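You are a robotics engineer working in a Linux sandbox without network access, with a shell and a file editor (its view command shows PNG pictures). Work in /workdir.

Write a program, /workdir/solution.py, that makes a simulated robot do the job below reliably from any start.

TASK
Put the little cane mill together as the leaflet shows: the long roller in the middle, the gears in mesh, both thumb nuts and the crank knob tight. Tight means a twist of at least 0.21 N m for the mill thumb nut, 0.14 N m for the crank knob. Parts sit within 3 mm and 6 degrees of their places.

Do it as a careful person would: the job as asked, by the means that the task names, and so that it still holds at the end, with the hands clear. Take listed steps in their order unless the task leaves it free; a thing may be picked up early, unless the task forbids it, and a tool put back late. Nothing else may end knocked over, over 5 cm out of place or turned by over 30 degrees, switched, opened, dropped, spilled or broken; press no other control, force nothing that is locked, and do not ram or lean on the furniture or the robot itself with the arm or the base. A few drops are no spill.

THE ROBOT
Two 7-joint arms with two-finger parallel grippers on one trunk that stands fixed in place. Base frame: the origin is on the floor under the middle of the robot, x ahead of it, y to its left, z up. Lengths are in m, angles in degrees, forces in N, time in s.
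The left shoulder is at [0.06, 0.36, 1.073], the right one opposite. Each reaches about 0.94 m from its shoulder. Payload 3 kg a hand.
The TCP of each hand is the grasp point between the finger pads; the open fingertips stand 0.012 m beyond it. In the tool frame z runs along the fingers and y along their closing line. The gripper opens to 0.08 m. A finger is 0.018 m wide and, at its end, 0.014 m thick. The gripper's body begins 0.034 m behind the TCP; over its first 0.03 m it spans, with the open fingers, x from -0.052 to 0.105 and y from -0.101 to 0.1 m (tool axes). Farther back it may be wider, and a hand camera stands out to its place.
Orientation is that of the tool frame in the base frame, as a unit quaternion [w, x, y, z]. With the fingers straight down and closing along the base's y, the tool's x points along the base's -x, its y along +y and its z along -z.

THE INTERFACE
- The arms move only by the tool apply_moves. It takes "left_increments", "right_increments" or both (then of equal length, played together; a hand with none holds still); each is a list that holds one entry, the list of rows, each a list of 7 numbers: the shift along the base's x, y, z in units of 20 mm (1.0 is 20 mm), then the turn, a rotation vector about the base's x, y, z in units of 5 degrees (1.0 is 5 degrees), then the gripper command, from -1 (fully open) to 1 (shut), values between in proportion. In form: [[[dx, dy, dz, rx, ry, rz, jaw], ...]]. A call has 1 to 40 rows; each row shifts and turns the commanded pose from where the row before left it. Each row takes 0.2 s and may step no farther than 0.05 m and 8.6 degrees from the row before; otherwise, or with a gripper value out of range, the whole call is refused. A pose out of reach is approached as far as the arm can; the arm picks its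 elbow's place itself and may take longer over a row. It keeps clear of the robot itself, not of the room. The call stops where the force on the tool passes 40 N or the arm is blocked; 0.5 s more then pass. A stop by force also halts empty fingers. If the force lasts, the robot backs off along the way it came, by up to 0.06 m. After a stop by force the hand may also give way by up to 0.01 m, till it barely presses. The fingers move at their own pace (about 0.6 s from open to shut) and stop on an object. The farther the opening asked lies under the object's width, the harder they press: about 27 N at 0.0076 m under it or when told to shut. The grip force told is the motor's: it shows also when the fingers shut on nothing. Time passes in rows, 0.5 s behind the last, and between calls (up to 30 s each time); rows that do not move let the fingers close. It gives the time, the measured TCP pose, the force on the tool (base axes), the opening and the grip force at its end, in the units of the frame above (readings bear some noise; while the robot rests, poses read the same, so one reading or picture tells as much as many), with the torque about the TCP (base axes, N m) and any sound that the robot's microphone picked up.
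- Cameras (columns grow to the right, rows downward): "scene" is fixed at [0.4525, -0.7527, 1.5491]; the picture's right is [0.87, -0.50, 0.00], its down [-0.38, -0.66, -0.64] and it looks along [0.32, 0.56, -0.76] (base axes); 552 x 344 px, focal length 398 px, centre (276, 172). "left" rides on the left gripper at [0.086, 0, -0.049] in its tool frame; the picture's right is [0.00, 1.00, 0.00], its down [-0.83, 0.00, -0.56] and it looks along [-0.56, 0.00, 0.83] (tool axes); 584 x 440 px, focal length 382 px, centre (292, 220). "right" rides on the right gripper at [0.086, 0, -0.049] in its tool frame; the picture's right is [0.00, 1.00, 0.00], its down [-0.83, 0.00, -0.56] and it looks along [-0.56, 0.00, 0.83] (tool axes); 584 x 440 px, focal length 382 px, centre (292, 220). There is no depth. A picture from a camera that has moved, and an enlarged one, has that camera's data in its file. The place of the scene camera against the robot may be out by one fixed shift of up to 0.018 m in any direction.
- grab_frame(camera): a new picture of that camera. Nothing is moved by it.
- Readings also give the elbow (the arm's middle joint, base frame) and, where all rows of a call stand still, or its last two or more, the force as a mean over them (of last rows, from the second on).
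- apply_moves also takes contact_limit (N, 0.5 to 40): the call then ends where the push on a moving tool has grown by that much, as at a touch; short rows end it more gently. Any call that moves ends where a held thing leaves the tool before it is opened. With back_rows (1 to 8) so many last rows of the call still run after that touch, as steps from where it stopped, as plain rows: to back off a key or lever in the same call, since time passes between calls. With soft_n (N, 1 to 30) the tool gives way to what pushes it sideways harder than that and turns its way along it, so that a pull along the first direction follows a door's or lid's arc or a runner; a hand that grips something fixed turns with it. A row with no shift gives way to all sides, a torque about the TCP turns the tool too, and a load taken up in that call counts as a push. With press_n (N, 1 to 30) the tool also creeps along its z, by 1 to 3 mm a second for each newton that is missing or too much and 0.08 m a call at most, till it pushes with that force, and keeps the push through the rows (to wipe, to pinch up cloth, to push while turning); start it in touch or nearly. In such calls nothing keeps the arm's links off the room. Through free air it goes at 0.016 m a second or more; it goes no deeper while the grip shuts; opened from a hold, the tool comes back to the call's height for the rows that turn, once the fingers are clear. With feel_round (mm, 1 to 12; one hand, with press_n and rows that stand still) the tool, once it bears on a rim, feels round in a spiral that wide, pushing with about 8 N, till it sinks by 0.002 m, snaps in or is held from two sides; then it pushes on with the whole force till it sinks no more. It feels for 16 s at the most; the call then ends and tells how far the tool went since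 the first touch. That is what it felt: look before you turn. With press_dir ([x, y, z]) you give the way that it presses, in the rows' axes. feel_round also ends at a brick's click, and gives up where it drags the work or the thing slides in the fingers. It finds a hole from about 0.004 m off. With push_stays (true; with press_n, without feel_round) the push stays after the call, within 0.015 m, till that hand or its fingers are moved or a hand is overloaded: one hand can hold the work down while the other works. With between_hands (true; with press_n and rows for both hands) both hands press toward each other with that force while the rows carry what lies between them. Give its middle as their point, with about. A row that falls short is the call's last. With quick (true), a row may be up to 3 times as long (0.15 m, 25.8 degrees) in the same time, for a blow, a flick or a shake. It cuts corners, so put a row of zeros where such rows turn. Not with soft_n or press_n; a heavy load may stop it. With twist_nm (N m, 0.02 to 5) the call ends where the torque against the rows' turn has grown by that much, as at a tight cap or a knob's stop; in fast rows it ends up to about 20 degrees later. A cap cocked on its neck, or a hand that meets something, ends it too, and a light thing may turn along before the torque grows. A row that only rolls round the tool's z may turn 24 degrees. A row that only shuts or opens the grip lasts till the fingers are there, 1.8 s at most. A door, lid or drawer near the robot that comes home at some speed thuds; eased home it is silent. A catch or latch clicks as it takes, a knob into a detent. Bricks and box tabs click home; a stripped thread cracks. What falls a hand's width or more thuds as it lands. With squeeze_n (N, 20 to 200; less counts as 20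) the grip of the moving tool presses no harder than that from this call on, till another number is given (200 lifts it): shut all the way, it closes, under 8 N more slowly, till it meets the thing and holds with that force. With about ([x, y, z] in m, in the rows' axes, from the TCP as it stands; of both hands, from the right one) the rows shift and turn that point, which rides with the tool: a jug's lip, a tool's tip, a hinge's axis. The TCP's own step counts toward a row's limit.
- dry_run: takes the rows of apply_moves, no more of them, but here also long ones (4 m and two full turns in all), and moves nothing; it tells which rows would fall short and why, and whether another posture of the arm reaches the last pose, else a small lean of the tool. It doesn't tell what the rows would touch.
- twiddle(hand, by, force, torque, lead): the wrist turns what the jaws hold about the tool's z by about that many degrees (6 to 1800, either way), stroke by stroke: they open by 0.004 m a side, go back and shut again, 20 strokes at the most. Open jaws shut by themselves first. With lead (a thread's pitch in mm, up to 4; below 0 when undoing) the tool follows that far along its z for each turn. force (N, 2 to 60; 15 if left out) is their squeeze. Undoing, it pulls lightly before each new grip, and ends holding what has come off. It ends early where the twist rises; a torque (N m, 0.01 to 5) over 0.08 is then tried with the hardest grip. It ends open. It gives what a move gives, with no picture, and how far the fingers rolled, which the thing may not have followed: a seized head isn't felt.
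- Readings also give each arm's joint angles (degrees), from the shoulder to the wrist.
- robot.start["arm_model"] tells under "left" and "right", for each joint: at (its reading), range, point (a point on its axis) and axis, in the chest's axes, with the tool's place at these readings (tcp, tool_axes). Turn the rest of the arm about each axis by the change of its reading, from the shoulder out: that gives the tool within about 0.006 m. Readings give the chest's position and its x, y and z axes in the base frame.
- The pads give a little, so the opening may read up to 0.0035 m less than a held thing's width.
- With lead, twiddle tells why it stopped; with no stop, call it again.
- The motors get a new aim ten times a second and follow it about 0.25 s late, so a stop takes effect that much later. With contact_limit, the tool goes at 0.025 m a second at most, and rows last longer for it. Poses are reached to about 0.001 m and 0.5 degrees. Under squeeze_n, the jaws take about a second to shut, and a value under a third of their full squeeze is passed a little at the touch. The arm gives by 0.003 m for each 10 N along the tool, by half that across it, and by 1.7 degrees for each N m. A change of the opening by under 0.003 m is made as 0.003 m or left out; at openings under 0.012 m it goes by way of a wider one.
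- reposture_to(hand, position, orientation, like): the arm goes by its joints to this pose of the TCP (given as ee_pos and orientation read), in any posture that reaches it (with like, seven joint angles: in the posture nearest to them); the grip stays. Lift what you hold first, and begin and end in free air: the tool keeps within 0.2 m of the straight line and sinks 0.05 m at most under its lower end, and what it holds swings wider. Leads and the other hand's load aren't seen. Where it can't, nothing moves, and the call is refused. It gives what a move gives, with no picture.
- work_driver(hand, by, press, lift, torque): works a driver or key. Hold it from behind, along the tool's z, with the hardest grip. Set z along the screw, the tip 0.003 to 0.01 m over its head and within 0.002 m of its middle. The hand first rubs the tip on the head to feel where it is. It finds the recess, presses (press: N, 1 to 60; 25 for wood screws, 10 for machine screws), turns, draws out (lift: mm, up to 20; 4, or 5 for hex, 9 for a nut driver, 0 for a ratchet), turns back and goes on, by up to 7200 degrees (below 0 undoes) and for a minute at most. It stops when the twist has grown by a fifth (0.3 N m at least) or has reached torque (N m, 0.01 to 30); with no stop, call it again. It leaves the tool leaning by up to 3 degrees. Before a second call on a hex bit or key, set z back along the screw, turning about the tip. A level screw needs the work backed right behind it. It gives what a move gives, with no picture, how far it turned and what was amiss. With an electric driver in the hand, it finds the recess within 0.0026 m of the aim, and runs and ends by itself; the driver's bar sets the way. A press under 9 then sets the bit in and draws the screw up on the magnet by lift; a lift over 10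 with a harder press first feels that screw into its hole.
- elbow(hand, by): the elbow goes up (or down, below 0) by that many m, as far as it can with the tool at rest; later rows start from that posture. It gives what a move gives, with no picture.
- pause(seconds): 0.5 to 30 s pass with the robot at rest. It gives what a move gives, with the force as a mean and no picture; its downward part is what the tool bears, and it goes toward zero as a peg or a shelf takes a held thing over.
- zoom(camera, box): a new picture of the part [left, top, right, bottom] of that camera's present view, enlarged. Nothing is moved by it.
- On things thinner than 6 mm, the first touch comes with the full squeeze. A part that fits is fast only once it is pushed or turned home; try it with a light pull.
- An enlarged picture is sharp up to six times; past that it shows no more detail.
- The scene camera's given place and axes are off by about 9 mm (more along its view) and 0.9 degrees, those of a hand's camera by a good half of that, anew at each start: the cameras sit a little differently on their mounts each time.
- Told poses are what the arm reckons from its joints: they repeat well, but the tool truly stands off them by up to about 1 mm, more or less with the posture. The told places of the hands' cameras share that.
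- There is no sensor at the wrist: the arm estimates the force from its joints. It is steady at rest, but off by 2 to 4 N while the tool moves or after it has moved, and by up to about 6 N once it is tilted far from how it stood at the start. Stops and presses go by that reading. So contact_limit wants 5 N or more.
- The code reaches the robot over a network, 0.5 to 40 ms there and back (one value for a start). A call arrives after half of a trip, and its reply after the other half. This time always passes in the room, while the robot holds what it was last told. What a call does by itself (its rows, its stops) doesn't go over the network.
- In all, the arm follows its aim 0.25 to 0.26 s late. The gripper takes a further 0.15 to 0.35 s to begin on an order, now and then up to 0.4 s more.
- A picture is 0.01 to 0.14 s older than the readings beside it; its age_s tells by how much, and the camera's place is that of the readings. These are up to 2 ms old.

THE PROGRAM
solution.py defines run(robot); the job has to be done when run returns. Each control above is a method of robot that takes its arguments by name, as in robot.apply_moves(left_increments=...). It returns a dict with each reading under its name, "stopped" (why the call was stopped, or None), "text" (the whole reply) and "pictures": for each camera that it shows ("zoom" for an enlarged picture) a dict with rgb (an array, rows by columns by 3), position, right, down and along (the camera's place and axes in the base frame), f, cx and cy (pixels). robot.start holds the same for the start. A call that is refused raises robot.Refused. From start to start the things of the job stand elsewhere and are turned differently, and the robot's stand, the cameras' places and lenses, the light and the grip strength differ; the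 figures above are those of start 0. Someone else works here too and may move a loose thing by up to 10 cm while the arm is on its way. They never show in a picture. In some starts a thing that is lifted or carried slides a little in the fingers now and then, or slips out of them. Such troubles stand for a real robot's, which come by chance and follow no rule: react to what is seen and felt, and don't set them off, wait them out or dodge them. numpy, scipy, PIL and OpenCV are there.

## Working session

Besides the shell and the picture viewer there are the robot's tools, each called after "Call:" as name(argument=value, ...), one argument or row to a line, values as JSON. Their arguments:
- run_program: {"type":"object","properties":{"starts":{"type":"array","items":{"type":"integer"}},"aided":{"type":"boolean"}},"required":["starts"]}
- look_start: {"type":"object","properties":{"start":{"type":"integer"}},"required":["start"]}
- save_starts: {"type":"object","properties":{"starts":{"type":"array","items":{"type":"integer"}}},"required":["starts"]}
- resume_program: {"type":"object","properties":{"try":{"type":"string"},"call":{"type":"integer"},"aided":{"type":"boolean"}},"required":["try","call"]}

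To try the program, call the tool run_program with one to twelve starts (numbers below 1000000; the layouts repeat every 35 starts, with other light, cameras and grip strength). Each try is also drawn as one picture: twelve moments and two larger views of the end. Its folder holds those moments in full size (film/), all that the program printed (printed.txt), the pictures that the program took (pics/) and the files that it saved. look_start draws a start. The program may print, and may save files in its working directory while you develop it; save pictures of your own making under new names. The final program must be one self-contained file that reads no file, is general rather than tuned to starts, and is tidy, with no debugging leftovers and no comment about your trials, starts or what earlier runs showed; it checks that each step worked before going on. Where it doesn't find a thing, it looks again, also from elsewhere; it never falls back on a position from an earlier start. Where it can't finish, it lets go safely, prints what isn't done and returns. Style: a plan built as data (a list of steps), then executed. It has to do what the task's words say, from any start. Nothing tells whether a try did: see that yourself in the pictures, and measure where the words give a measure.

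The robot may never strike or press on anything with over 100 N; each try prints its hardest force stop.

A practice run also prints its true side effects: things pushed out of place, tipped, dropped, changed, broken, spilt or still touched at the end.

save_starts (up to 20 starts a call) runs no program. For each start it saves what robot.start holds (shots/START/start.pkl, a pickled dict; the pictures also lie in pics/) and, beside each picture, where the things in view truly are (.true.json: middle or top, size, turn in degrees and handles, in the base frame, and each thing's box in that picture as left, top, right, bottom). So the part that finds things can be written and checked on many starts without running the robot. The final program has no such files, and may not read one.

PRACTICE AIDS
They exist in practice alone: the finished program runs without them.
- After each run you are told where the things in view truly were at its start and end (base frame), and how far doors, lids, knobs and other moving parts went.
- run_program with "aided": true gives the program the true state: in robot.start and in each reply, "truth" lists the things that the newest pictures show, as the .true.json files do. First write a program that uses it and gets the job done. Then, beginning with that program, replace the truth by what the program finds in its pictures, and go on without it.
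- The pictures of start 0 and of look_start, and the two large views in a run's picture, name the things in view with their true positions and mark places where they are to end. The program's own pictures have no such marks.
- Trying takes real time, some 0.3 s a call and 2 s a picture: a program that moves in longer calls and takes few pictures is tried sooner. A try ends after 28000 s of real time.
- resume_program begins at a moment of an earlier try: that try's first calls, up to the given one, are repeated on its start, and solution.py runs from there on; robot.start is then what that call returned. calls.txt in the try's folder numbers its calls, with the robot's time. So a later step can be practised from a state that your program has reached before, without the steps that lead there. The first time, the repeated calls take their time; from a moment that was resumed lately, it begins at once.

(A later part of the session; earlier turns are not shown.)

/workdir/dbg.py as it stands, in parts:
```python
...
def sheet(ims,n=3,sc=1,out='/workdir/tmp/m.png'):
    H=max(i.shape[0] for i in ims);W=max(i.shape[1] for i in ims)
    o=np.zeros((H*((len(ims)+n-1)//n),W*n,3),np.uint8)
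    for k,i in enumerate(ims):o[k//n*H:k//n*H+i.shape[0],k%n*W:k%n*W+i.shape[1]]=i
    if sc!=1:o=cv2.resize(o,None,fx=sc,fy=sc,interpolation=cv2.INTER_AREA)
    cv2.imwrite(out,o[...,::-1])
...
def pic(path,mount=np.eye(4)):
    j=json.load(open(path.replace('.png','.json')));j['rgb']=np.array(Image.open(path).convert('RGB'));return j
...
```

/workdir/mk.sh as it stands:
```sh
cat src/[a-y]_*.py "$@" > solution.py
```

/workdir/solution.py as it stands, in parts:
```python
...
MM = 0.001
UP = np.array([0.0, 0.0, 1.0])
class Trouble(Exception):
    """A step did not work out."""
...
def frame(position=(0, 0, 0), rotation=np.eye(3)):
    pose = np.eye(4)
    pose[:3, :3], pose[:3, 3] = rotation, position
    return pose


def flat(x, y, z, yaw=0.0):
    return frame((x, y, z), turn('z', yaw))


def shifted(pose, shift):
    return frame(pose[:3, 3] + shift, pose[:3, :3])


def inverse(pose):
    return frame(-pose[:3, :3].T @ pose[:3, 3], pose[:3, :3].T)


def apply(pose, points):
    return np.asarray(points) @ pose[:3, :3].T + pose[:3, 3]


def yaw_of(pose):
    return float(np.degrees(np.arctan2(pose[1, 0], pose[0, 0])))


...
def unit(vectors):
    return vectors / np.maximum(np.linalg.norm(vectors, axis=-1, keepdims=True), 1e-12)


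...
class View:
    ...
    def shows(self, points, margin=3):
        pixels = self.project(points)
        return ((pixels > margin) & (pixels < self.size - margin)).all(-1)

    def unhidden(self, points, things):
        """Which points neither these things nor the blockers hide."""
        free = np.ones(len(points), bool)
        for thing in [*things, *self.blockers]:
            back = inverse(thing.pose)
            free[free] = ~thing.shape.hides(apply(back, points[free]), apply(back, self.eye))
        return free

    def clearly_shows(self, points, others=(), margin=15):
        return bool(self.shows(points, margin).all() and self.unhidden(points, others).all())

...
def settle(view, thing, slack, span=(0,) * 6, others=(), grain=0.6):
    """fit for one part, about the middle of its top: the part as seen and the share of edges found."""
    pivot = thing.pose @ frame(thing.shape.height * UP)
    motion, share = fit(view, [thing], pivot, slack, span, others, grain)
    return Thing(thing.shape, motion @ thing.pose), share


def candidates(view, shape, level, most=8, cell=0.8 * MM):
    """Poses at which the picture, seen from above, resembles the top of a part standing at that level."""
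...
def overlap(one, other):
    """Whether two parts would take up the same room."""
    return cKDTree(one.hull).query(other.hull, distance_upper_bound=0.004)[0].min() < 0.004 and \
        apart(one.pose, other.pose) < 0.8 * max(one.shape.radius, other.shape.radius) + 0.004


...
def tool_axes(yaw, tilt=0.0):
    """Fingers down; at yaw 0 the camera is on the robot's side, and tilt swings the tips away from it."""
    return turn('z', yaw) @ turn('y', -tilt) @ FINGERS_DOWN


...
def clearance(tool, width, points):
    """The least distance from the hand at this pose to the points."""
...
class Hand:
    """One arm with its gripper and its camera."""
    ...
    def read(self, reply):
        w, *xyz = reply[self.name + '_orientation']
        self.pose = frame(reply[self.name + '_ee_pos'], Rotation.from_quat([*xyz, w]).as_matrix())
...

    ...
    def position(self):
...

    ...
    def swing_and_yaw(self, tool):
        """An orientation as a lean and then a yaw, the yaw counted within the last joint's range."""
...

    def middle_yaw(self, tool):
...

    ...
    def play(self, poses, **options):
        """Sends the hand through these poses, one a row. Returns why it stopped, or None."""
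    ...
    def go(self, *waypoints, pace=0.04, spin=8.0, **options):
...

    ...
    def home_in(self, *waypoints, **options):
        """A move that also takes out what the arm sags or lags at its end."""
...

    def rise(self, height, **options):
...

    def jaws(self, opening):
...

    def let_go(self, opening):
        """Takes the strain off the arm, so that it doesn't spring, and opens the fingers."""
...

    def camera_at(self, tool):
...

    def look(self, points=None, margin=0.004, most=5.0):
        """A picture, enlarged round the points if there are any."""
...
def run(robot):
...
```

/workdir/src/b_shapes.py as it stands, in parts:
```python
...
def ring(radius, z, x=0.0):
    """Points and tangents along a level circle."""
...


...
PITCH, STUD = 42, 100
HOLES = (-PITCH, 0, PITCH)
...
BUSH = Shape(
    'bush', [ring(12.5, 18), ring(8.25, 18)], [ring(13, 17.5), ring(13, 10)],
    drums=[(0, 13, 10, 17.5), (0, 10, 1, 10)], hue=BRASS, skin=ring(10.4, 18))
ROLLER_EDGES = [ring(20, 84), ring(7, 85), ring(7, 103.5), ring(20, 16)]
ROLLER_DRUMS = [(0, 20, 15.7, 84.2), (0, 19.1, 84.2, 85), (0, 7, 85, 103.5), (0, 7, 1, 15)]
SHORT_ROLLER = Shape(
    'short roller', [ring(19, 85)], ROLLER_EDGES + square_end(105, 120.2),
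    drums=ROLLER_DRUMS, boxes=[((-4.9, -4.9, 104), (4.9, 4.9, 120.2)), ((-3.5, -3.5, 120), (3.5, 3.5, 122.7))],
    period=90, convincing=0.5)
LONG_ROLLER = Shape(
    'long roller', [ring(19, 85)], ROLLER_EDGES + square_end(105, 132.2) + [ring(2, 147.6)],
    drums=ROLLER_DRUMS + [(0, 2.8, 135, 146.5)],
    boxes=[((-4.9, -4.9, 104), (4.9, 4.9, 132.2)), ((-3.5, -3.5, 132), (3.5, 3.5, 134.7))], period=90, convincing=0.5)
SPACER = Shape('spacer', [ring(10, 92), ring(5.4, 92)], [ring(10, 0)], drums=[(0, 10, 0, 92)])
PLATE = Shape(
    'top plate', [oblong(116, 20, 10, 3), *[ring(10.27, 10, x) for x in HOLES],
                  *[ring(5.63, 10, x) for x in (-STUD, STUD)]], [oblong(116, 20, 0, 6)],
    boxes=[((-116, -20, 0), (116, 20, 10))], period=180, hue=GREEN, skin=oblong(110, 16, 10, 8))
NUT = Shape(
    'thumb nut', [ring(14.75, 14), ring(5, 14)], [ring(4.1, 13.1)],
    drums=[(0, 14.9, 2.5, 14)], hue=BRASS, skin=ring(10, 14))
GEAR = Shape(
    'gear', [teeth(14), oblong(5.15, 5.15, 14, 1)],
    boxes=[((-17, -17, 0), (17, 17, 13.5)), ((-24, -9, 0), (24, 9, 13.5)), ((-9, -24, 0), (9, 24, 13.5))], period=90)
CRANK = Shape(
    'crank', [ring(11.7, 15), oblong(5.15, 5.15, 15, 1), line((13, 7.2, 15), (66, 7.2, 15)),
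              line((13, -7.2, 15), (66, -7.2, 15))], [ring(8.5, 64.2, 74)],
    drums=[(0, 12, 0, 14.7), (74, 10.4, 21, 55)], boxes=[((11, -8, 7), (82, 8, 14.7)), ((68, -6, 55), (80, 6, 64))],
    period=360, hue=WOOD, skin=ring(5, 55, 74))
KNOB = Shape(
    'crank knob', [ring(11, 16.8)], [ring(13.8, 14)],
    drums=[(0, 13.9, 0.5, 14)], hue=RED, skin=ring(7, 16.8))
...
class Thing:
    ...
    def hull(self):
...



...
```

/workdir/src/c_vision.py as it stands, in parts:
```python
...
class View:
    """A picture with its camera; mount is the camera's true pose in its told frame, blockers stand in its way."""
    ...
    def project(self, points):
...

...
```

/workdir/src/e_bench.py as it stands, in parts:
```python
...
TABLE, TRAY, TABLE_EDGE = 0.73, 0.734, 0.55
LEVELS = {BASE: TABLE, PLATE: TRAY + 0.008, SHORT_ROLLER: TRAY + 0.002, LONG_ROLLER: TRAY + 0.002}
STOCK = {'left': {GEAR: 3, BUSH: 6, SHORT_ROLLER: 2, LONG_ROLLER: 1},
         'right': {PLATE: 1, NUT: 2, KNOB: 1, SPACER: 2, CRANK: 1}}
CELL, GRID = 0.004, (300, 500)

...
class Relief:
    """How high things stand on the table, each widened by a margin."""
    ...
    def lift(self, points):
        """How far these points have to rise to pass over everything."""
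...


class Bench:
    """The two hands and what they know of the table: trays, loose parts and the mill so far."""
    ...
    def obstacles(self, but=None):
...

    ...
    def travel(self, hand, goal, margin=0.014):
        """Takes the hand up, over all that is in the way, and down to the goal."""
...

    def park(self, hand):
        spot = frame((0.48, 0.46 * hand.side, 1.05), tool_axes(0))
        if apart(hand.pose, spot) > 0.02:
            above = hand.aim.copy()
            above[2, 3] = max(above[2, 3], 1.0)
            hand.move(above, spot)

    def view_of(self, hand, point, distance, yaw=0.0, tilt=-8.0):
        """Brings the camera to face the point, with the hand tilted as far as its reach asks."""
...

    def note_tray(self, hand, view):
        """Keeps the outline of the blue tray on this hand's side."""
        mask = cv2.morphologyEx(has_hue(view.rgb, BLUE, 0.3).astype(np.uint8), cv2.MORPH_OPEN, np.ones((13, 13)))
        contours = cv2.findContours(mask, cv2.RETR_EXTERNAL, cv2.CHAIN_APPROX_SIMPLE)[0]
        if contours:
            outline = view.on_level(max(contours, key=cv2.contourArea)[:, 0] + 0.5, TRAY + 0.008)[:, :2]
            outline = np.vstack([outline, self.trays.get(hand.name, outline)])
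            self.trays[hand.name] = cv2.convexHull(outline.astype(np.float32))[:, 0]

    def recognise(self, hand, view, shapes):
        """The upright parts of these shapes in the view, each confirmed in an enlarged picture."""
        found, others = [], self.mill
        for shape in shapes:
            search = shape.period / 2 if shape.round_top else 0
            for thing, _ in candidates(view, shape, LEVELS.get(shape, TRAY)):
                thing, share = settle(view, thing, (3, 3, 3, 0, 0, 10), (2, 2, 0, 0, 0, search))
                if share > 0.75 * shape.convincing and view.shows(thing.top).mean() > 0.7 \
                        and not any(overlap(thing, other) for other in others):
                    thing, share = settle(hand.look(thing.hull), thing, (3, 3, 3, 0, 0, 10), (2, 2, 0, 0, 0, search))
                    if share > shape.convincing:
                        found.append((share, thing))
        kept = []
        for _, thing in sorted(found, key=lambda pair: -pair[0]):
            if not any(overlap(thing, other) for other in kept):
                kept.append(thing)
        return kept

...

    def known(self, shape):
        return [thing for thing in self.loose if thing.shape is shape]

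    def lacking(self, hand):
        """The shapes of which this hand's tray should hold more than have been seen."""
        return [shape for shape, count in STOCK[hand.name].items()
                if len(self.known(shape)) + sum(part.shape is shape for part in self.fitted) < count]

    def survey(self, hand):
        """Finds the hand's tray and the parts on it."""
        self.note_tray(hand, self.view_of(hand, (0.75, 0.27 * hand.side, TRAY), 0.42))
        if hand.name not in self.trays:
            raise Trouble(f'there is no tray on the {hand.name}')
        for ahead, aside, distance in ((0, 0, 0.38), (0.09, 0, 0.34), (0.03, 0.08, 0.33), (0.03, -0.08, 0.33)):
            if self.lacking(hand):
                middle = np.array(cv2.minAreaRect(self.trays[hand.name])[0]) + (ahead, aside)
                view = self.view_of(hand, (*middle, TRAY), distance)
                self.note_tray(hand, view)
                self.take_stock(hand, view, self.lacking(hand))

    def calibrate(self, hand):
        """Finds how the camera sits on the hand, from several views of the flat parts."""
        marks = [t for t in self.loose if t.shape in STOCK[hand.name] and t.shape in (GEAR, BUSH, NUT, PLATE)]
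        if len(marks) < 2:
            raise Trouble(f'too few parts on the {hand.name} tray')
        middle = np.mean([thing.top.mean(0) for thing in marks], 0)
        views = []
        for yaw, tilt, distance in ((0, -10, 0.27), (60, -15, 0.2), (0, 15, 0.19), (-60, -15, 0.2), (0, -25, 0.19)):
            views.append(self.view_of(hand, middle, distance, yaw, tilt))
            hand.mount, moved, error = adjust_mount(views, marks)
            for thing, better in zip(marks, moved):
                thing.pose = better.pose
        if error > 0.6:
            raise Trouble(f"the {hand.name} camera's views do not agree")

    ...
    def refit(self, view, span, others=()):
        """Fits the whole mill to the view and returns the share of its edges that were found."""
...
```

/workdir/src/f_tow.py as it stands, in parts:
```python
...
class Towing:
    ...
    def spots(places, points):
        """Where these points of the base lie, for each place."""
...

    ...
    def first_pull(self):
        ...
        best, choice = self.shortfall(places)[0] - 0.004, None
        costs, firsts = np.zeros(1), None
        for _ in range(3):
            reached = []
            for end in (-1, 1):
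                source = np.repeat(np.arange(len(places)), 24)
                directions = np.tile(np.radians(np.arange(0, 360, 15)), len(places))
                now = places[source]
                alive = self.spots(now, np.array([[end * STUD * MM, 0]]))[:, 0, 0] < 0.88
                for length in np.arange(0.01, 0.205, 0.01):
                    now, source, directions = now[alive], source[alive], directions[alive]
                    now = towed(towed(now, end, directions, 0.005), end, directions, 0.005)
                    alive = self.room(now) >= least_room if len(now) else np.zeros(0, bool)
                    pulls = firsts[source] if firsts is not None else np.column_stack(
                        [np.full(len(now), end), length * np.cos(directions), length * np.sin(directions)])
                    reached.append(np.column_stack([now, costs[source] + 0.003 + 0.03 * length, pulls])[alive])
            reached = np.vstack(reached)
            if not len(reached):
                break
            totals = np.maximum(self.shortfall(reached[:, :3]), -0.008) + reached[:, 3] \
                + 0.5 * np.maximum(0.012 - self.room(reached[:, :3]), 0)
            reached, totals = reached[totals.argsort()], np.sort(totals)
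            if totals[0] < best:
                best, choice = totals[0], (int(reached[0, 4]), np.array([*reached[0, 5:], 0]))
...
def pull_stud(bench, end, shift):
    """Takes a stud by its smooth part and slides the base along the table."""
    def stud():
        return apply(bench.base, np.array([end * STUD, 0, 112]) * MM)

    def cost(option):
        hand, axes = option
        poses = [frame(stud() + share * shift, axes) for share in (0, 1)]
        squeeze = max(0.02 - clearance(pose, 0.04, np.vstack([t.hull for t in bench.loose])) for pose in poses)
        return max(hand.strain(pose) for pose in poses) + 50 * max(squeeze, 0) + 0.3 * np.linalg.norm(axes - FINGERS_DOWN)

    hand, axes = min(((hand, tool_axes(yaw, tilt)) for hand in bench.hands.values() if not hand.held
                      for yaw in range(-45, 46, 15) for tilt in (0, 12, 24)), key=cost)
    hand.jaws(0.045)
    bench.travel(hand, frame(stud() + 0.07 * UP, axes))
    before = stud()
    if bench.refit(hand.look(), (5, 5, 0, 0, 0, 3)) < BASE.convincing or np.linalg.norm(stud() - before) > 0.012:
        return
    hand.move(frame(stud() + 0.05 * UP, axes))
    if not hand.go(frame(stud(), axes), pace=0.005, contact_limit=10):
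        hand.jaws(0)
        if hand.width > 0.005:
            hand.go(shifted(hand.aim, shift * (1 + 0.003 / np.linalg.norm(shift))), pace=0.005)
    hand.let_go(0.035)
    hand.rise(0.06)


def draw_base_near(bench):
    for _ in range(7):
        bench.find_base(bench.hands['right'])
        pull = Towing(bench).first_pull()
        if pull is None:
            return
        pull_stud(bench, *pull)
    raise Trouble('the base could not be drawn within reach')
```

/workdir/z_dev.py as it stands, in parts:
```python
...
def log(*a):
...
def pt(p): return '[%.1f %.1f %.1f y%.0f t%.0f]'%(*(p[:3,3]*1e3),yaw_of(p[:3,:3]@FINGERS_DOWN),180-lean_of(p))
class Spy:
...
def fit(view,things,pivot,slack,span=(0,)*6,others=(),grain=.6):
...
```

```bash
cd /workdir && python3 - <<'EOF'
s=open('src/b_shapes.py').read()
s=s.replace("ring(19, 85)","ring(19.2, 85)").replace("ring(20, 84),","ring(20, 84.1),").replace("(0, 19.1, 84.2, 85)","(0, 19.4, 84.2, 85)")
open('src/b_shapes.py','w').write(s)

s=open('src/e_bench.py').read()
a=s.index("    def recognise(");b=s.index("    def known(")
s=s[:a]+'''    def recognise(self, hand, view, shapes, closely):
        """The upright parts of these shapes in the view; closely, each is confirmed in an enlarged picture."""
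        found = []
        for shape in shapes:
            slack, span = (4, 4, 4, 0, 0, 10), (2, 2, 0, 0, 0, shape.period / 2 if shape.round_top else 0)
            for thing, _ in candidates(view, shape, LEVELS.get(shape, TRAY)):
                thing, share = settle(view, thing, slack, span)
                if share < 0.8 * shape.convincing or any(overlap(thing, other) for other in self.mill):
                    continue
                if closely and view.shows(thing.hull).mean() > 0.95:
                    thing, share = settle(hand.look(thing.hull), thing, slack, span)
                    if share > shape.convincing:
                        found.append((share, thing))
                elif not closely:
                    found.append((share, thing))
        kept = []
        for _, thing in sorted(found, key=lambda pair: -pair[0]):
            if not any(overlap(thing, other) for other in kept):
                kept.append(thing)
        return kept

    def take_stock(self, hand, view, shapes, closely=True):
        """Brings the list of loose parts up to date with what this view shows."""
        found = self.recognise(hand, view, shapes, closely)
        self.loose = found + [old for old in self.loose if not any(overlap(old, new) for new in found)
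                              and not (old.shape in shapes and view.clearly_shows(old.hull))]

'''+s[b:]
a=s.index("    def survey(");b=s.index("        marks = [")
s=s[:a]+'''    def tray_view(self, hand, ahead=0.0, aside=0.0, distance=0.38):
        middle = np.array(cv2.minAreaRect(self.trays[hand.name])[0]) + (ahead, aside)
        view = self.view_of(hand, (*middle, TRAY), distance)
        self.note_tray(hand, view)
        return view

    def find_tray(self, hand):
        """Finds the hand's tray, and roughly what is on it."""
        for aside in (0.27, 0.45):
            if hand.name not in self.trays:
                self.note_tray(hand, self.view_of(hand, (0.75, aside * hand.side, TRAY), 0.42))
        if hand.name not in self.trays:
            raise Trouble(f'there is no tray on the {hand.name}')
        self.take_stock(hand, self.tray_view(hand, 0.02), list(STOCK[hand.name]), closely=False)

    def survey(self, hand):
        """Finds all the parts on the hand's tray."""
        shapes = list(STOCK[hand.name])
        stations = ((0.02, 0, 0.38), (0.09, 0, 0.34), (0.03, 0.08, 0.33), (0.03, -0.08, 0.33))
        del self.trays[hand.name]
        for station in stations:
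            self.take_stock(hand, self.tray_view(hand, *station), shapes)
            shapes = self.lacking(hand)
            if not shapes:
                return

    def calibrate(self, hand):
        """Finds how the camera sits on the hand, from several views of the flat parts."""
'''+s[b:]
s=s.replace('''        del self.trays[hand.name]
''','')
s=s.replace('''            outline = np.vstack([outline, self.trays.get(hand.name, outline)])
''','''            if not view.shows(np.insert(outline, 2, TRAY + 0.008, 1)).all():
                outline = np.vstack([outline, self.trays.get(hand.name, outline)])
''')
s=s.replace('''        return [shape for shape, count in STOCK[hand.name].items()
                if len(self.known(shape)) + sum(part.shape is shape for part in self.fitted) < count]
''','''        shapes = [shape for shape, count in STOCK[hand.name].items()
                  if len(self.known(shape)) + sum(part.shape is shape for part in self.fitted) < count]
        return list({*shapes, *ROLLERS}) if set(shapes) & set(ROLLERS) else shapes
''')
s=s.replace("CELL, GRID =","ROLLERS = (SHORT_ROLLER, LONG_ROLLER)\nCELL, GRID =")
open('src/e_bench.py','w').write(s)

s=open('src/f_tow.py').read()
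s=s.replace('''                alive = self.spots(now, np.array([[end * STUD * MM, 0]]))[:, 0, 0] < 0.88
''','''                studs = self.spots(now, np.array([[end * STUD * MM, 0]]))[:, 0]
                reach = np.min([np.linalg.norm(studs - hand.shoulder[:2], axis=1) for hand in self.bench.hands.values()], 0)
                alive = reach < 0.87
                fees = costs[source] + 0.003 + 0.2 * np.maximum(reach - 0.795, 0)
                rates = 0.03 + 0.1 * np.maximum(-end * np.cos(directions - now[:, 2]), 0)
''')
s=s.replace("now, source, directions = now[alive], source[alive], directions[alive]","now, source, directions, fees, rates = (v[alive] for v in (now, source, directions, fees, rates))")
s=s.replace("costs[source] + 0.003 + 0.03 * length, pulls","fees + rates * length, pulls")
a=s.index("    def cost(option)");b=s.index("    hand.jaws(0.045)")
s=s[:a]+'''    def askew(axes):
        """How much of the pull the pads would have to carry by friction alone."""
        return abs(unit(shift) @ axes[:, 0])

    def cost(option):
        hand, axes = option
        poses = [frame(stud() + share * shift, axes) for share in (0, 1)]
        tight = max(0.02 - clearance(pose, 0.04, loose) for pose in poses)
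        strain = max(hand.strain(pose) for pose in poses)
        return max(0.3 * strain, 20 * (strain - 0.9)) + 200 * max(tight, 0) + 2 * askew(axes) ** 2 + 3 * (1 + axes[2, 2])

    loose = np.vstack([thing.hull for thing in bench.loose])
    hand, axes = min(((hand, tool_axes(yaw, tilt)) for hand in bench.hands.values() if not hand.held
                      for yaw in range(-120, 121, 10) for tilt in (0, 12, 24)), key=cost)
    if askew(axes) > 0.6:
        shift = unit(shift) * min(np.linalg.norm(shift), 0.04)
'''+s[b:]
s=s.replace("np.linalg.norm(shift))), pace=0.005)","np.linalg.norm(shift))), pace=0.005, contact_limit=32)")
s=s.replace("for _ in range(7):","for _ in range(9):")
open('src/f_tow.py','w').write(s)
EOF
cat > src/g_handling.py <<'EOF'
# ---------------------------------------------------------------- taking and placing

@dataclass
class Grip:
    """How a part is held: its width there, how high over its foot the fingertips end (mm),
    the hand's yaws and tilts to choose from, and how far along the part the hand sits (mm)."""
    width: float
    tips: float
    yaws: tuple = (0,)
    tilts: tuple = (0, 10, 20, 30)
    along: float = 0

    def poses(self):
        """The tool's poses in the part's frame."""
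        for yaw, tilt in itertools.product(self.yaws, self.tilts):
            height = self.tips + 12 * np.cos(np.radians(tilt)) + 9 * abs(np.sin(np.radians(tilt)))
            yield frame(np.array([self.along, 0, height]) * MM, tool_axes(yaw, tilt))


GRIPS = {
    BUSH: Grip(26, 11.5), SHORT_ROLLER: Grip(9.8, 107, tilts=(0, 12, 18, 24, 30)),
    LONG_ROLLER: Grip(9.8, 110, tilts=(0, 12, 18, 24, 30)), SPACER: Grip(20, 80),
    PLATE: Grip(40, 2.5, tilts=(0,), along=32), NUT: Grip(30, 7, tilts=(0,)),
    GEAR: Grip(47.3, 4, yaws=(15, 45, 75), tilts=(0, 10)), CRANK: Grip(24, 3, tilts=(0, 10, 20)),
    KNOB: Grip(28, 7, tilts=(0,))}
GAP = 0.006  # between each open finger and the part


class Moved(Trouble):
    """The part is not where it was seen."""


def turns(pose, period):
    """The poses in which a part with this period looks the same."""
    return [pose @ flat(0, 0, 0, yaw) for yaw in np.arange(0, 360, period or 15)]


def awkwardness(hand, tool, width, obstacles):
    """How little the hand would like to come down to this pose: 0 is easy, from 10 on it can't be done."""
    strain = max(hand.strain(tool), hand.strain(shifted(tool, 0.1 * UP)) - 0.1)
    if strain > 0.95:
        return 20 + strain
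    room = min(clearance(shifted(tool, height * UP), width, obstacles) for height in (0, 0.025, 0.06))
    twist = abs(hand.swing_and_yaw(tool)[1] - hand.middle_yaw(tool) - 45 * hand.side)
    return strain ** 2 + twist / 300 + 3 * max(0.0, 1 - room / 0.008) ** 2 + (10 if room < 0.0005 else 0)


def nearby(points, pose, radius=0.17):
    return points[np.linalg.norm(points[:, :2] - pose[:2, 3], axis=1) < radius]


def choose_grip(bench, hand, thing, seats):
    """The part's pose as turned for the grip, the tool's pose on it, the seat, and how awkward that is."""
    grip = GRIPS[thing.shape]
    width = grip.width * MM + 2 * GAP
    here, there = (nearby(bench.obstacles(but=thing), pose) for pose in (thing.pose, seats[0]))
    options = []
    for tool in grip.poses():
        take = min(((awkwardness(hand, pose @ tool, width, here), pose) for pose in turns(thing.pose, thing.shape.period)), key=first)
        put = min(((awkwardness(hand, seat @ tool, width - GAP, there), seat) for seat in seats), key=first)
        options.append((take[0] + put[0] + 6 * (1 + tool[2, 2]), take[1], tool, put[1]))
    return min(options, key=first)


def first(row):
    return row[0]


def take(bench, hand, thing, tool):
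    """Picks the part up with the tool at this pose in the part's frame."""
    shape, grip = thing.shape, GRIPS[thing.shape]
    hand.jaws(grip.width * MM + 2 * GAP)
    hover = shifted(thing.pose @ tool, 0.04 * UP)
    bench.travel(hand, shifted(hover, max(0.0, thing.hull[:, 2].max() + 0.02 - hover[2, 3]) * UP))
    seen, share = settle(hand.look(thing.hull), thing, (3, 3, 1.5, 0, 0, 4), (5, 5, 0, 0, 0, 6 if shape.period else 0),
                         [other for other in bench.loose if other is not thing])
    if share < shape.convincing:
        raise Moved(f'the {shape.name} is no longer where it was')
    thing.pose = seen.pose
    goal = thing.pose @ tool
    hand.home_in(shifted(goal, 0.022 * UP))
    if hand.go(shifted(hand.aim, goal[:3, 3] - hand.position), pace=0.005, contact_limit=9):
        hand.rise(0.04)
        raise Moved(f'the fingers met something beside the {shape.name}')
    hand.jaws(0)
    if not -0.0045 < hand.width - grip.width * MM < 0.0015:
        hand.let_go(grip.width * MM + 2 * GAP)
        hand.rise(0.05)
        raise Moved(f'the fingers did not close on the {shape.name}')
    hand.held = Thing(shape, inverse(hand.pose) @ thing.pose)
    bench.loose.remove(thing)
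    hand.rise(0.03, pace=0.008)


def gauge(hand):
    """Measures how the part sits in the fingers."""
    load = hand.load
    sideways = unit(np.cross(hand.pose[:3, 1], load.pose[:3, 2]))
    pivot = frame(hand.position, np.column_stack([sideways, np.cross(load.pose[:3, 2], sideways), load.pose[:3, 2]]))
    view = hand.look(load.hull)
    for span in ((1.5, 1, 1.5, 0, 2, 0), (6, 1, 6, 0, 12, 0)):
        motion, share = fit(view, [load], pivot, (2, 1, 2, 0.5, 2, 2), span)
        if share > load.shape.convincing:
            hand.held = Thing(load.shape, inverse(hand.pose) @ motion @ load.pose)
            return
    raise Trouble(f'the {load.shape.name} does not sit well in the fingers')


def lookout(bench, hand, seat, entry, mark):
    """A pose near the seat from which the camera sees the mark past the load."""
    tool = seat @ inverse(hand.held.pose)
    back = unit((tool @ hand.lens)[:3, 3] * [1, 1, 0] - seat[:3, 3] * [1, 1, 0])
    offsets = [up * UP + away * back + aside * np.cross(UP, back) for up in np.arange(0.015, 0.14, 0.015)
               for away in np.arange(0, 0.13, 0.02) for aside in (0, -0.025, 0.025, -0.05, 0.05)]
    relief, bulk = Relief(bench.obstacles(), 0.008), hand.bulk
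    for offset in sorted(offsets, key=np.linalg.norm):
        pose = shifted(tool, entry * UP + offset)
        in_the_way = [Thing(t.shape, pose @ inverse(hand.pose) @ t.pose) for t in (hand.load, *hand.blockers)]
        camera = hand.camera_at(pose)
        if camera.shows(mark, 25).all() and camera.unhidden(mark, in_the_way + bench.mill).mean() > 0.75 \
                and relief.lift(apply(pose, bulk)) < 0 and hand.strain(pose) < 0.95:
            return pose
    return shifted(tool, (entry + 0.05) * UP)


def lower(hand, seat, entry):
    """Lowers the load from just over the entry to its seat. Returns how much it stays short of it."""
    goal = seat @ inverse(hand.held.pose)
    lag = hand.aim @ inverse(hand.pose)
    marks = [(entry - 0.004, 0.002), (0.003, 0.005), (-0.002, 0.0015)]
    poses = [hand.aim]
    for height, pace in marks:
        target = lag @ shifted(goal, height * UP)
        if target[2, 3] < poses[-1][2, 3]:
            poses += hand.stations(poses[-1], target, pace, 8)
    hand.play(poses[1:], contact_limit=10)
    return hand.position[2] - goal[2, 3]


@dataclass
class Fit:
    """A step: one part goes to its seat, x along the row and level over the table (mm).

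    entry is the height over the seat at which it first meets the mill, and mark the radius and level
    of what it meets there; yaws are the turns at which it may sit.
    """
    hand: str
    shape: Shape
    x: float
    level: float
    entry: float
    mark: tuple
    yaws: tuple = tuple(range(0, 360, 15))

    @property
    def name(self):
        return f'{self.shape.name} at {self.x:+} mm, {self.level} mm up'

    def seat(self, bench, yaw):
        return bench.base @ flat(self.x * MM, 0, self.level * MM, yaw)

    def fetch(self, bench, hand):
        """Takes a part of this shape. Returns the yaw at which it is to be seated."""
        seats = [self.seat(bench, yaw) for yaw in self.yaws]
        options = [(*choose_grip(bench, hand, thing, seats), thing) for thing in bench.known(self.shape)]
        if not options:
            raise Moved(f'no {self.shape.name} is to be seen')
        _, pose, tool, seat, thing = min(options, key=first)
        thing.pose = pose
        take(bench, hand, thing, tool)
        return yaw_of(inverse(bench.base) @ seat)

    def __call__(self, bench):
        hand = bench.hands[self.hand]
        yaw = self.fetch(bench, hand)
        entry = self.entry * MM
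        mark = apply(bench.base, ring(self.mark[0], self.mark[1] + 0.5, self.x)[:, :3])
        bench.travel(hand, lookout(bench, hand, self.seat(bench, yaw), entry, mark))
        gauge(hand)
        if bench.refit(hand.look(), (4, 4, 3, 0, 0, 1), [hand.load]) < 0.5:
            raise Trouble('the mill is not where it was')
        seat = self.seat(bench, yaw)
        bench.approach(hand, shifted(seat @ inverse(hand.held.pose), (entry + 0.006) * UP))
        short = lower(hand, seat, entry)
        if short > 0.003:
            raise Trouble(f'the {self.shape.name} does not go in')
        hand.let_go(hand.width + 1.5 * GAP)
        hand.rise(0.045, pace=0.015)
        thing = Thing(self.shape, seat)
        seen, share = settle(hand.look(thing.hull), thing, (2, 2, 2, 1, 1, 3), (2, 2, 3, 0, 0, 0), bench.mill)
        bench.fitted.append(Thing(self.shape, inverse(bench.base) @ seat))
EOF
python3 - <<'EOF'
s=open('/workdir/src/e_bench.py').read()
s=s.replace('''    def park(self''','''    def approach(self, hand, goal):
        """A short way to a pose close over the work: across, then straight down."""
        above = goal.copy()
        above[2, 3] = max(goal[2, 3], hand.aim[2, 3])
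        hand.home_in(above, goal, pace=0.02)

    def park(self''')
open('/workdir/src/e_bench.py','w').write(s)
EOF
cat > src/p_plan.py <<'EOF'
# ---------------------------------------------------------------- the plan

@dataclass
class Chore:
    """A step that is one action on the whole bench."""
    name: str
    action: object

    def __call__(self, bench):
        self.action(bench)


def get_to_know(name):
    def action(bench):
        hand = bench.hands[name]
        bench.find_tray(hand)
        bench.calibrate(hand)
        bench.survey(hand)
    return action


OFFSET_YAWS, SQUARE_YAWS = tuple(range(15, 360, 30)), (0, 90, 180, 270)
PLAN = [
    Chore('look over the left tray', get_to_know('left')),
    Chore('look over the right tray', get_to_know('right')),
    Chore('draw the base within reach', draw_base_near),
    *[Fit('left', BUSH, x, 20, 10, (10.3, 30)) for x in HOLES],
    *[Fit('left', SHORT_ROLLER, x, 23, 15, (10, 38), OFFSET_YAWS) for x in (-PITCH, PITCH)],
    Fit('left', LONG_ROLLER, 0, 23, 15, (10, 38), SQUARE_YAWS),
    *[Fit('right', SPACER, x, 18, 120, (3, 138)) for x in (-STUD, STUD)],
    Fit('right', PLATE, 0, 110, 61, (3, 171), (0, 180)),
]
EOF
cat >> z_dev.py <<'EOF'
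_SH={s.name:s for s in globals().copy().values() if isinstance(s,Shape)}
def _th(t): return t and (t.shape.name,t.pose)
def _ht(t): return t and Thing(_SH[t[0]],t[1])
def save_state(b,i):
    d=dict(i=i,n=_N[0],trays=b.trays,loose=[_th(t) for t in b.loose],fitted=[_th(t) for t in b.fitted],base=b.base,
           hands={n:dict(aim=h.aim,pose=h.pose,opening=h.opening,mount=h.mount,width=h.width) for n,h in b.hands.items()})
    _pickle.dump(d,open('s%02d.pkl'%i,'wb'))
def dev_bench(robot,RESUME):
    spy=Spy(robot)
    if not RESUME:
        _pickle.dump(robot.start,open('start.pkl','wb')); return Bench(spy),0
    import glob
    folder=glob.glob('/workdir/runs/%s_*'%RESUME[0])[0]
    spy.start=_pickle.load(open(folder+'/start.pkl','rb')); _pickle.dump(spy.start,open('start.pkl','wb'))
    d=_pickle.load(open(folder+'/s%02d.pkl'%RESUME[1],'rb')); b=Bench(spy); _N[0]=d['n']
    b.trays,b.base=d['trays'],d['base']; b.loose=[_ht(t) for t in d['loose']]; b.fitted=[_ht(t) for t in d['fitted']]
    for n,h in d['hands'].items(): b.hands[n].__dict__.update(h)
    return b,d['i']
_lower=lower
def lower(hand,seat,entry,*a,**k):
    g=seat@inverse(hand.held.pose); f0=hand.force.copy(); r=_lower(hand,seat,entry,*a,**k)
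    log('   lower short %.1f'%(r*1e3),'dxy',np.round((hand.position-g[:3,3])[:2]*1e3,1),'dF',np.round(hand.force-f0,1),pt(hand.pose)); return r
_jaws=Hand.jaws
def _j(s,o):
    _jaws(s,o)
    if o==0: log('   grip w %.1f'%(s.width*1e3),'F %.0f'%s.reply[s.name+'_finger_force'],pt(s.pose))
Hand.jaws=_j
def dev_run(robot,RESUME=None,until=99,then=None):
    b,i0=dev_bench(robot,RESUME)
    try:
        for i,step in list(enumerate(PLAN))[i0:until]:
            save_state(b,i); log('STEP',i,step.name,'real %.0f'%(_time.time()-_T0))
            step(b)
            if i<2: log('   lacking',[s.name for s in b.lacking(b.hands[['left','right'][i]])])
        save_state(b,max(i0,min(until,len(PLAN)))); log('END real %.0f'%(_time.time()-_T0))
        if then: then(b)
    except Exception:
        log(_tb.format_exc()[-700:])
        for n in ('left','right','scene'): robot.grab_frame(camera=n)
EOF
cat > go.sh <<'EOF'
# sh go.sh [run step] [until] : build dev solution; prints the call to resume from
if [ -n "$2" ]; then R="('$1',$2)"; python3 -c "
import pickle,glob;f=glob.glob('/workdir/runs/$1_*')[0];print(f,'call',pickle.load(open(f+'/s%02d.pkl'%$2,'rb'))['n'])"; else R=None; fi
touch extra.py; (cat extra.py; echo "def run(robot): dev_run(robot,$R,${3:-99},globals().get('then'))") > tmp/tail.py
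sh mk.sh z_dev.py tmp/tail.py && python3 -c "import ast;ast.parse(open('solution.py').read())"
EOF
sh go.sh
```

```text
(no output)
```

Call:
run_program(
  starts=[14],
)

```text
start 14: the program ran to its end; ended at 121 s after 120 calls; force stops 0; side effects: none; picture: runs/012_start14/film.png
truly, at the start (base frame, m): cane mill base middle [0.828, -0.125, 0.799], turned 171.0 degrees; mill bush middle [0.797, 0.285, 0.743], turned -97.0 degrees; mill bush middle [0.737, 0.292, 0.743], turned -97.0 degrees; short mill roller middle [0.877, 0.276, 0.797], turned -97.0 degrees; mill gear middle [0.668, 0.3, 0.741], turned -97.0 degrees; mill bush middle [0.765, 0.229, 0.743], turned -141.0 degrees; mill bush middle [0.712, 0.169, 0.743], turned -128.0 degrees; long mill roller middle [0.857, 0.107, 0.81], turned -97.0 degrees; mill gear middle [0.658, 0.215, 0.741], turned -97.0 degrees; mill bush middle [0.765, 0.13, 0.743], turned -142.0 degrees; mill bush middle [0.718, 0.123, 0.743], turned -97.0 degrees; short mill roller middle [0.867, 0.191, 0.797], turned -97.0 degrees; mill gear middle [0.648, 0.131, 0.741], turned -97.0 degrees; mill spacer middle [0.868, -0.424, 0.78], turned -91.0 degrees; mill spacer middle [0.867, -0.484, 0.78], turned -91.0 degrees; mill top plate middle [0.742, -0.377, 0.747], turned -91.0 degrees
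truly, at the end (base frame, m): cane mill base middle [0.78, -0.103, 0.799], turned 156.0 degrees; mill bush middle [0.797, 0.285, 0.743], turned -97.0 degrees; mill bush middle [0.737, 0.292, 0.743], turned -97.0 degrees; short mill roller middle [0.877, 0.276, 0.797], turned -97.0 degrees; mill gear middle [0.668, 0.3, 0.741], turned -97.0 degrees; mill bush middle [0.765, 0.229, 0.743], turned -141.0 degrees; mill bush middle [0.712, 0.169, 0.743], turned -128.0 degrees; long mill roller middle [0.857, 0.107, 0.81], turned -97.0 degrees; mill gear middle [0.658, 0.215, 0.741], turned -97.0 degrees; mill bush middle [0.765, 0.13, 0.743], turned -142.0 degrees; mill bush middle [0.718, 0.123, 0.743], turned -97.0 degrees; short mill roller middle [0.867, 0.191, 0.797], turned -97.0 degrees; mill gear middle [0.648, 0.131, 0.741], turned -97.0 degrees; mill spacer middle [0.868, -0.424, 0.78], turned -91.0 degrees; mill spacer middle [0.867, -0.484, 0.78], turned -91.0 degrees; mill top plate middle [0.742, -0.377, 0.747], turned -91.0 degrees
```

```bash
cd /workdir && cat > L.sh <<'EOF'
# print log of run $1 (from line $2)
cat runs/$1_*/log.txt | tail -n +${2:-1} | sed 's/; the commanded pose is now the measured one//; s/(the readings are from after the stop)//' | cut -c1-200
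EOF
sh L.sh 012
```

```text
   0    0.0 STEP 0 look over the left tray real 0
  12   11.8    mount [0.2 6.4 3.2] [ 1.7  -0.08 -0.05] err 0.37 z 6.5
  15   15.3    mount [3.2 8.2 5.1] [ 0.63  0.17 -0.53] err 0.41 z 7.2
  19   20.2    mount [ 3.8  4.8 10.6] [ 0.42 -0.18  0.72] err 0.42 z 1.0
  21   24.1    mount [ 3.4  4.3 11.4] [ 0.32 -0.14  0.76] err 0.44 z -0.0
  25   29.5    mount [ 3.3  4.2 11.6] [ 0.3  -0.11  0.81] err 0.42 z -0.1
  54   42.3    lacking []
  54   42.3 STEP 1 look over the right tray real 45
  66   59.2    mount [ 0.  -0.8 -0.1] [-1.29  0.    0.02] err 0.10 z 2.6
  70   63.2    mount [ 0.3 -0.3 -0.1] [-1.02  0.01 -0.  ] err 0.12 z 2.6
  74   67.5    mount [ 0.1 -0.1 -0. ] [-1.    0.01  0.01] err 0.12 z 2.5
  78   71.8    mount [0.9 4.5 0.5] [ 0.23  0.11 -0.38] err 0.18 z 2.9
  82   75.9    mount [0.9 4.6 0.8] [ 0.28  0.12 -0.35] err 0.18 z 2.8
 101   89.4    lacking []
 101   89.4 STEP 2 draw the base within reach real 89
 106  100.1    tow [826.4 -134.0 731.2 y170.6 l0.0] short 168.4 room -4.0 (1, array([-134.,  134.,    0.]))
 111  109.1    fit refit base 0.90 d [-0.3  0.1  0.7] [ 0.  -0.2 -0.2] [826.5 -134.1 731.9 y170.5 l0.2]
 114  114.2    grip w 9.6 F 28 [727.2 -118.1 845.1 y40 t0]
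 115  118.0    ! apply_moves {'contact_limit': 32} stopped in row 16 (right hand): the force on the tool changed by as much as was asked; the commanded pose now lies on the row's line, as far along as
 117  120.7 ent call last):
  File "solution.py", line 1330, in dev_run
    step(b)
    ~~~~^^^
  File "solution.py", line 1230, in __call__
    self.action(bench)
    ~~~~~~~~~~~^^^^^^^
  File "solution.py", line 1028, in draw_base_near
    pull_stud(bench, *pull)
    ~~~~~~~~~^^^^^^^^^^^^^^
  File "solution.py", line 1019, in pull_stud
    hand.rise(0.06)
    ~~~~~~~~~^^^^^^
  File "solution.py", line 666, in rise
    self.move(shifted(self.aim, height * UP), **options)
    ~~~~~~~~~^^^^^^^^^^^^^^^^^^^^^^^^^^^^^^^^^^^^^^^^^^^
  File "solution.py", line 655, in move
    raise Trouble(f'the {self.name} hand did not get where it was sent')
<run_path>.Trouble: the right hand did not get where it was sent
```

```bash
cd /workdir && grep "!" runs/012_start14/log.txt | cut -c60-; sed -n 113,118p runs/012_start14/calls.txt | cut -c1-300; cat > t2.py <<'EOF'
exec(open('dbg.py').read())
d=pickle.load(open('runs/012_start14/s02.pkl','rb'))
fs=sorted(glob.glob('runs/012_start14/pics/*_right.png'));print([f[-13:-10] for f in fs])
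ims=[]
for f in fs[1:]:
    v=View(pic(f),d['hands']['right']['mount']);im=v.rgb.copy()
    cv2.polylines(im,[v.project(np.insert(d['trays']['right'],2,.742,1)).astype(np.int32)],True,(255,0,0),2)
    cv2.putText(im,f[-13:-10],(3,16),0,.6,(255,255,0),2);ims.append(im)
sheet(ims,4,.6)
EOF
python3 t2.py
```

```text
in row 16 (right hand): the force on the tool changed by as much as was asked; the commanded pose now lies on the row's line, as far along as the tool got 
113 112.9 s apply_moves
114 114.2 s apply_moves
115 118.0 s apply_moves
116 119.6 s apply_moves
117 120.7 s apply_moves
118 120.7 s grab_frame
['000', '066', '070', '075', '080', '084', '089', '094', '098', '114', '122', '128', '138']
```

View /workdir/tmp/m.png

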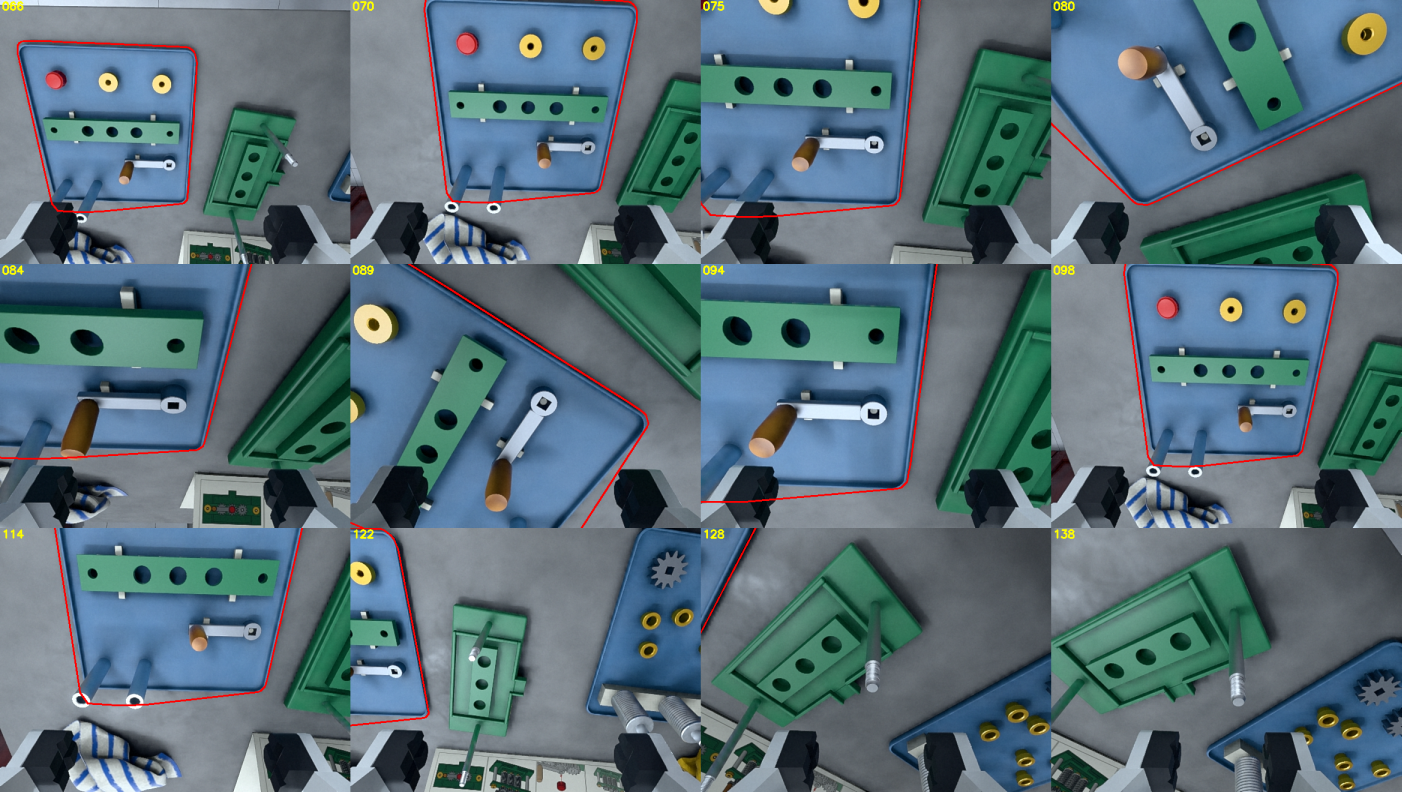

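```bash
cd /workdir && cat > solution.py <<'EOF'
import numpy as np
def run(robot):
    f=open('log.txt','w')
    for k in range(14):
        r=robot.apply_moves(right_increments=[[[-.177,.177,0,0,0,0,1]]*2])
        print(k,np.round(np.array(r['right_ee_pos'])*1e3,1),np.round(r['right_ft_force'],1),np.round(r['right_ft_torque'],2),r['right_width'],r['right_finger_force'],r['stopped'],file=f)
        if k in(5,9,13): robot.zoom(camera='scene',box=[200,80,380,220])
        if r['stopped']: break
    robot.zoom(camera='scene',box=[200,80,380,220])
EOF
```

```text
(no output)
```

Call:
resume_program(
  try="runs/012_start14",
  call=114,
)

```text
start 14: the program ran to its end; ended at 127 s after 18 calls; force stops 0; side effects: mill base is still touched; picture: runs/013_start14/film.png
truly, at the start (base frame, m): cane mill base middle [0.828, -0.125, 0.799], turned 171.0 degrees; mill bush middle [0.797, 0.285, 0.743], turned -97.0 degrees; mill bush middle [0.737, 0.292, 0.743], turned -97.0 degrees; short mill roller middle [0.877, 0.276, 0.797], turned -97.0 degrees; mill gear middle [0.668, 0.3, 0.741], turned -97.0 degrees; mill bush middle [0.765, 0.229, 0.743], turned -141.0 degrees; mill bush middle [0.712, 0.169, 0.743], turned -128.0 degrees; long mill roller middle [0.857, 0.107, 0.81], turned -97.0 degrees; mill gear middle [0.658, 0.215, 0.741], turned -97.0 degrees; mill bush middle [0.765, 0.13, 0.743], turned -142.0 degrees; mill bush middle [0.718, 0.123, 0.743], turned -97.0 degrees; short mill roller middle [0.867, 0.191, 0.797], turned -97.0 degrees; mill gear middle [0.648, 0.131, 0.741], turned -97.0 degrees; mill spacer middle [0.868, -0.424, 0.78], turned -91.0 degrees; mill spacer middle [0.867, -0.484, 0.78], turned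 -91.0 degrees; mill top plate middle [0.742, -0.377, 0.747], turned -91.0 degrees
truly, at the end (base frame, m): cane mill base middle [0.729, -0.077, 0.799], turned 143.0 degrees; mill bush middle [0.797, 0.285, 0.743], turned -97.0 degrees; mill bush middle [0.737, 0.292, 0.743], turned -97.0 degrees; short mill roller middle [0.877, 0.276, 0.797], turned -97.0 degrees; mill gear middle [0.668, 0.3, 0.741], turned -97.0 degrees; mill bush middle [0.765, 0.229, 0.743], turned -141.0 degrees; mill bush middle [0.712, 0.169, 0.743], turned -128.0 degrees; long mill roller middle [0.857, 0.107, 0.81], turned -97.0 degrees; mill gear middle [0.658, 0.215, 0.741], turned -97.0 degrees; mill bush middle [0.765, 0.13, 0.743], turned -142.0 degrees; mill bush middle [0.718, 0.123, 0.743], turned -97.0 degrees; short mill roller middle [0.867, 0.191, 0.797], turned -97.0 degrees; mill gear middle [0.648, 0.131, 0.741], turned -97.0 degrees; mill spacer middle [0.868, -0.424, 0.78], turned -91.0 degrees; mill spacer middle [0.867, -0.484, 0.78], turned -91.0 degrees; mill top plate middle [0.742, -0.377, 0.747], turned -91.0 degrees
```

```bash
cd /workdir && sh L.sh 013
```

```text
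0 [ 727.2 -118.2  845. ] [17.2 -5.1  3. ] [-0.08 -0.11  0.05] 0.0096 26.9 None
1 [ 720.  -112.8  846. ] [ 15.9 -10.6   2. ] [-0.21  0.06 -0.13] 0.0096 26.9 None
2 [ 713.7 -106.9  847. ] [ 14.1 -13.6   0.9] [ 0.06 -0.08  0.07] 0.0099 26.7 None
3 [706.6 -98.5 847.1] [ 13.9 -11.7   3.5] [-0.08  0.08  0.  ] 0.0099 27.0 None
4 [700.  -93.2 848. ] [ 14.9 -13.7   6.1] [-0.02  0.09 -0.07] 0.0099 26.6 None
5 [692.7 -84.4 848.1] [ 12.9 -13.3   2.8] [ 0.12 -0.03 -0.07] 0.0099 27.1 None
6 [686.2 -78.2 848. ] [ 15.2 -13.9   2.5] [-0.04  0.01  0.02] 0.0099 27.1 None
7 [679.4 -71.3 847.9] [ 15.1 -12.7   2.1] [-0.14 -0.09 -0.07] 0.0099 27.4 None
8 [671.4 -62.6 848.2] [ 10.3 -10.3   3.5] [-0.2  -0.16 -0.18] 0.0099 27.3 None
9 [665.5 -57.6 848.4] [ 15.6 -12.6   3.1] [-0.29  0.11 -0.18] 0.0099 27.0 None
10 [658.9 -51.7 848.5] [ 13.2 -17.3   4.7] [ 0.04 -0.19 -0.16] 0.0099 26.8 None
11 [650.3 -42.2 847.7] [ 11.1 -11.8   4.1] [-0.09 -0.15 -0.12] 0.0096 27.2 None
12 [645.2 -37.9 847.9] [ 14.3 -17.4  10.9] [-0.19 -0.22 -0.24] 0.0096 26.9 None
13 [637.1 -28.8 847.8] [ 12.7 -12.4   3.5] [-0.06  0.03 -0.07] 0.0096 27.0 None
```

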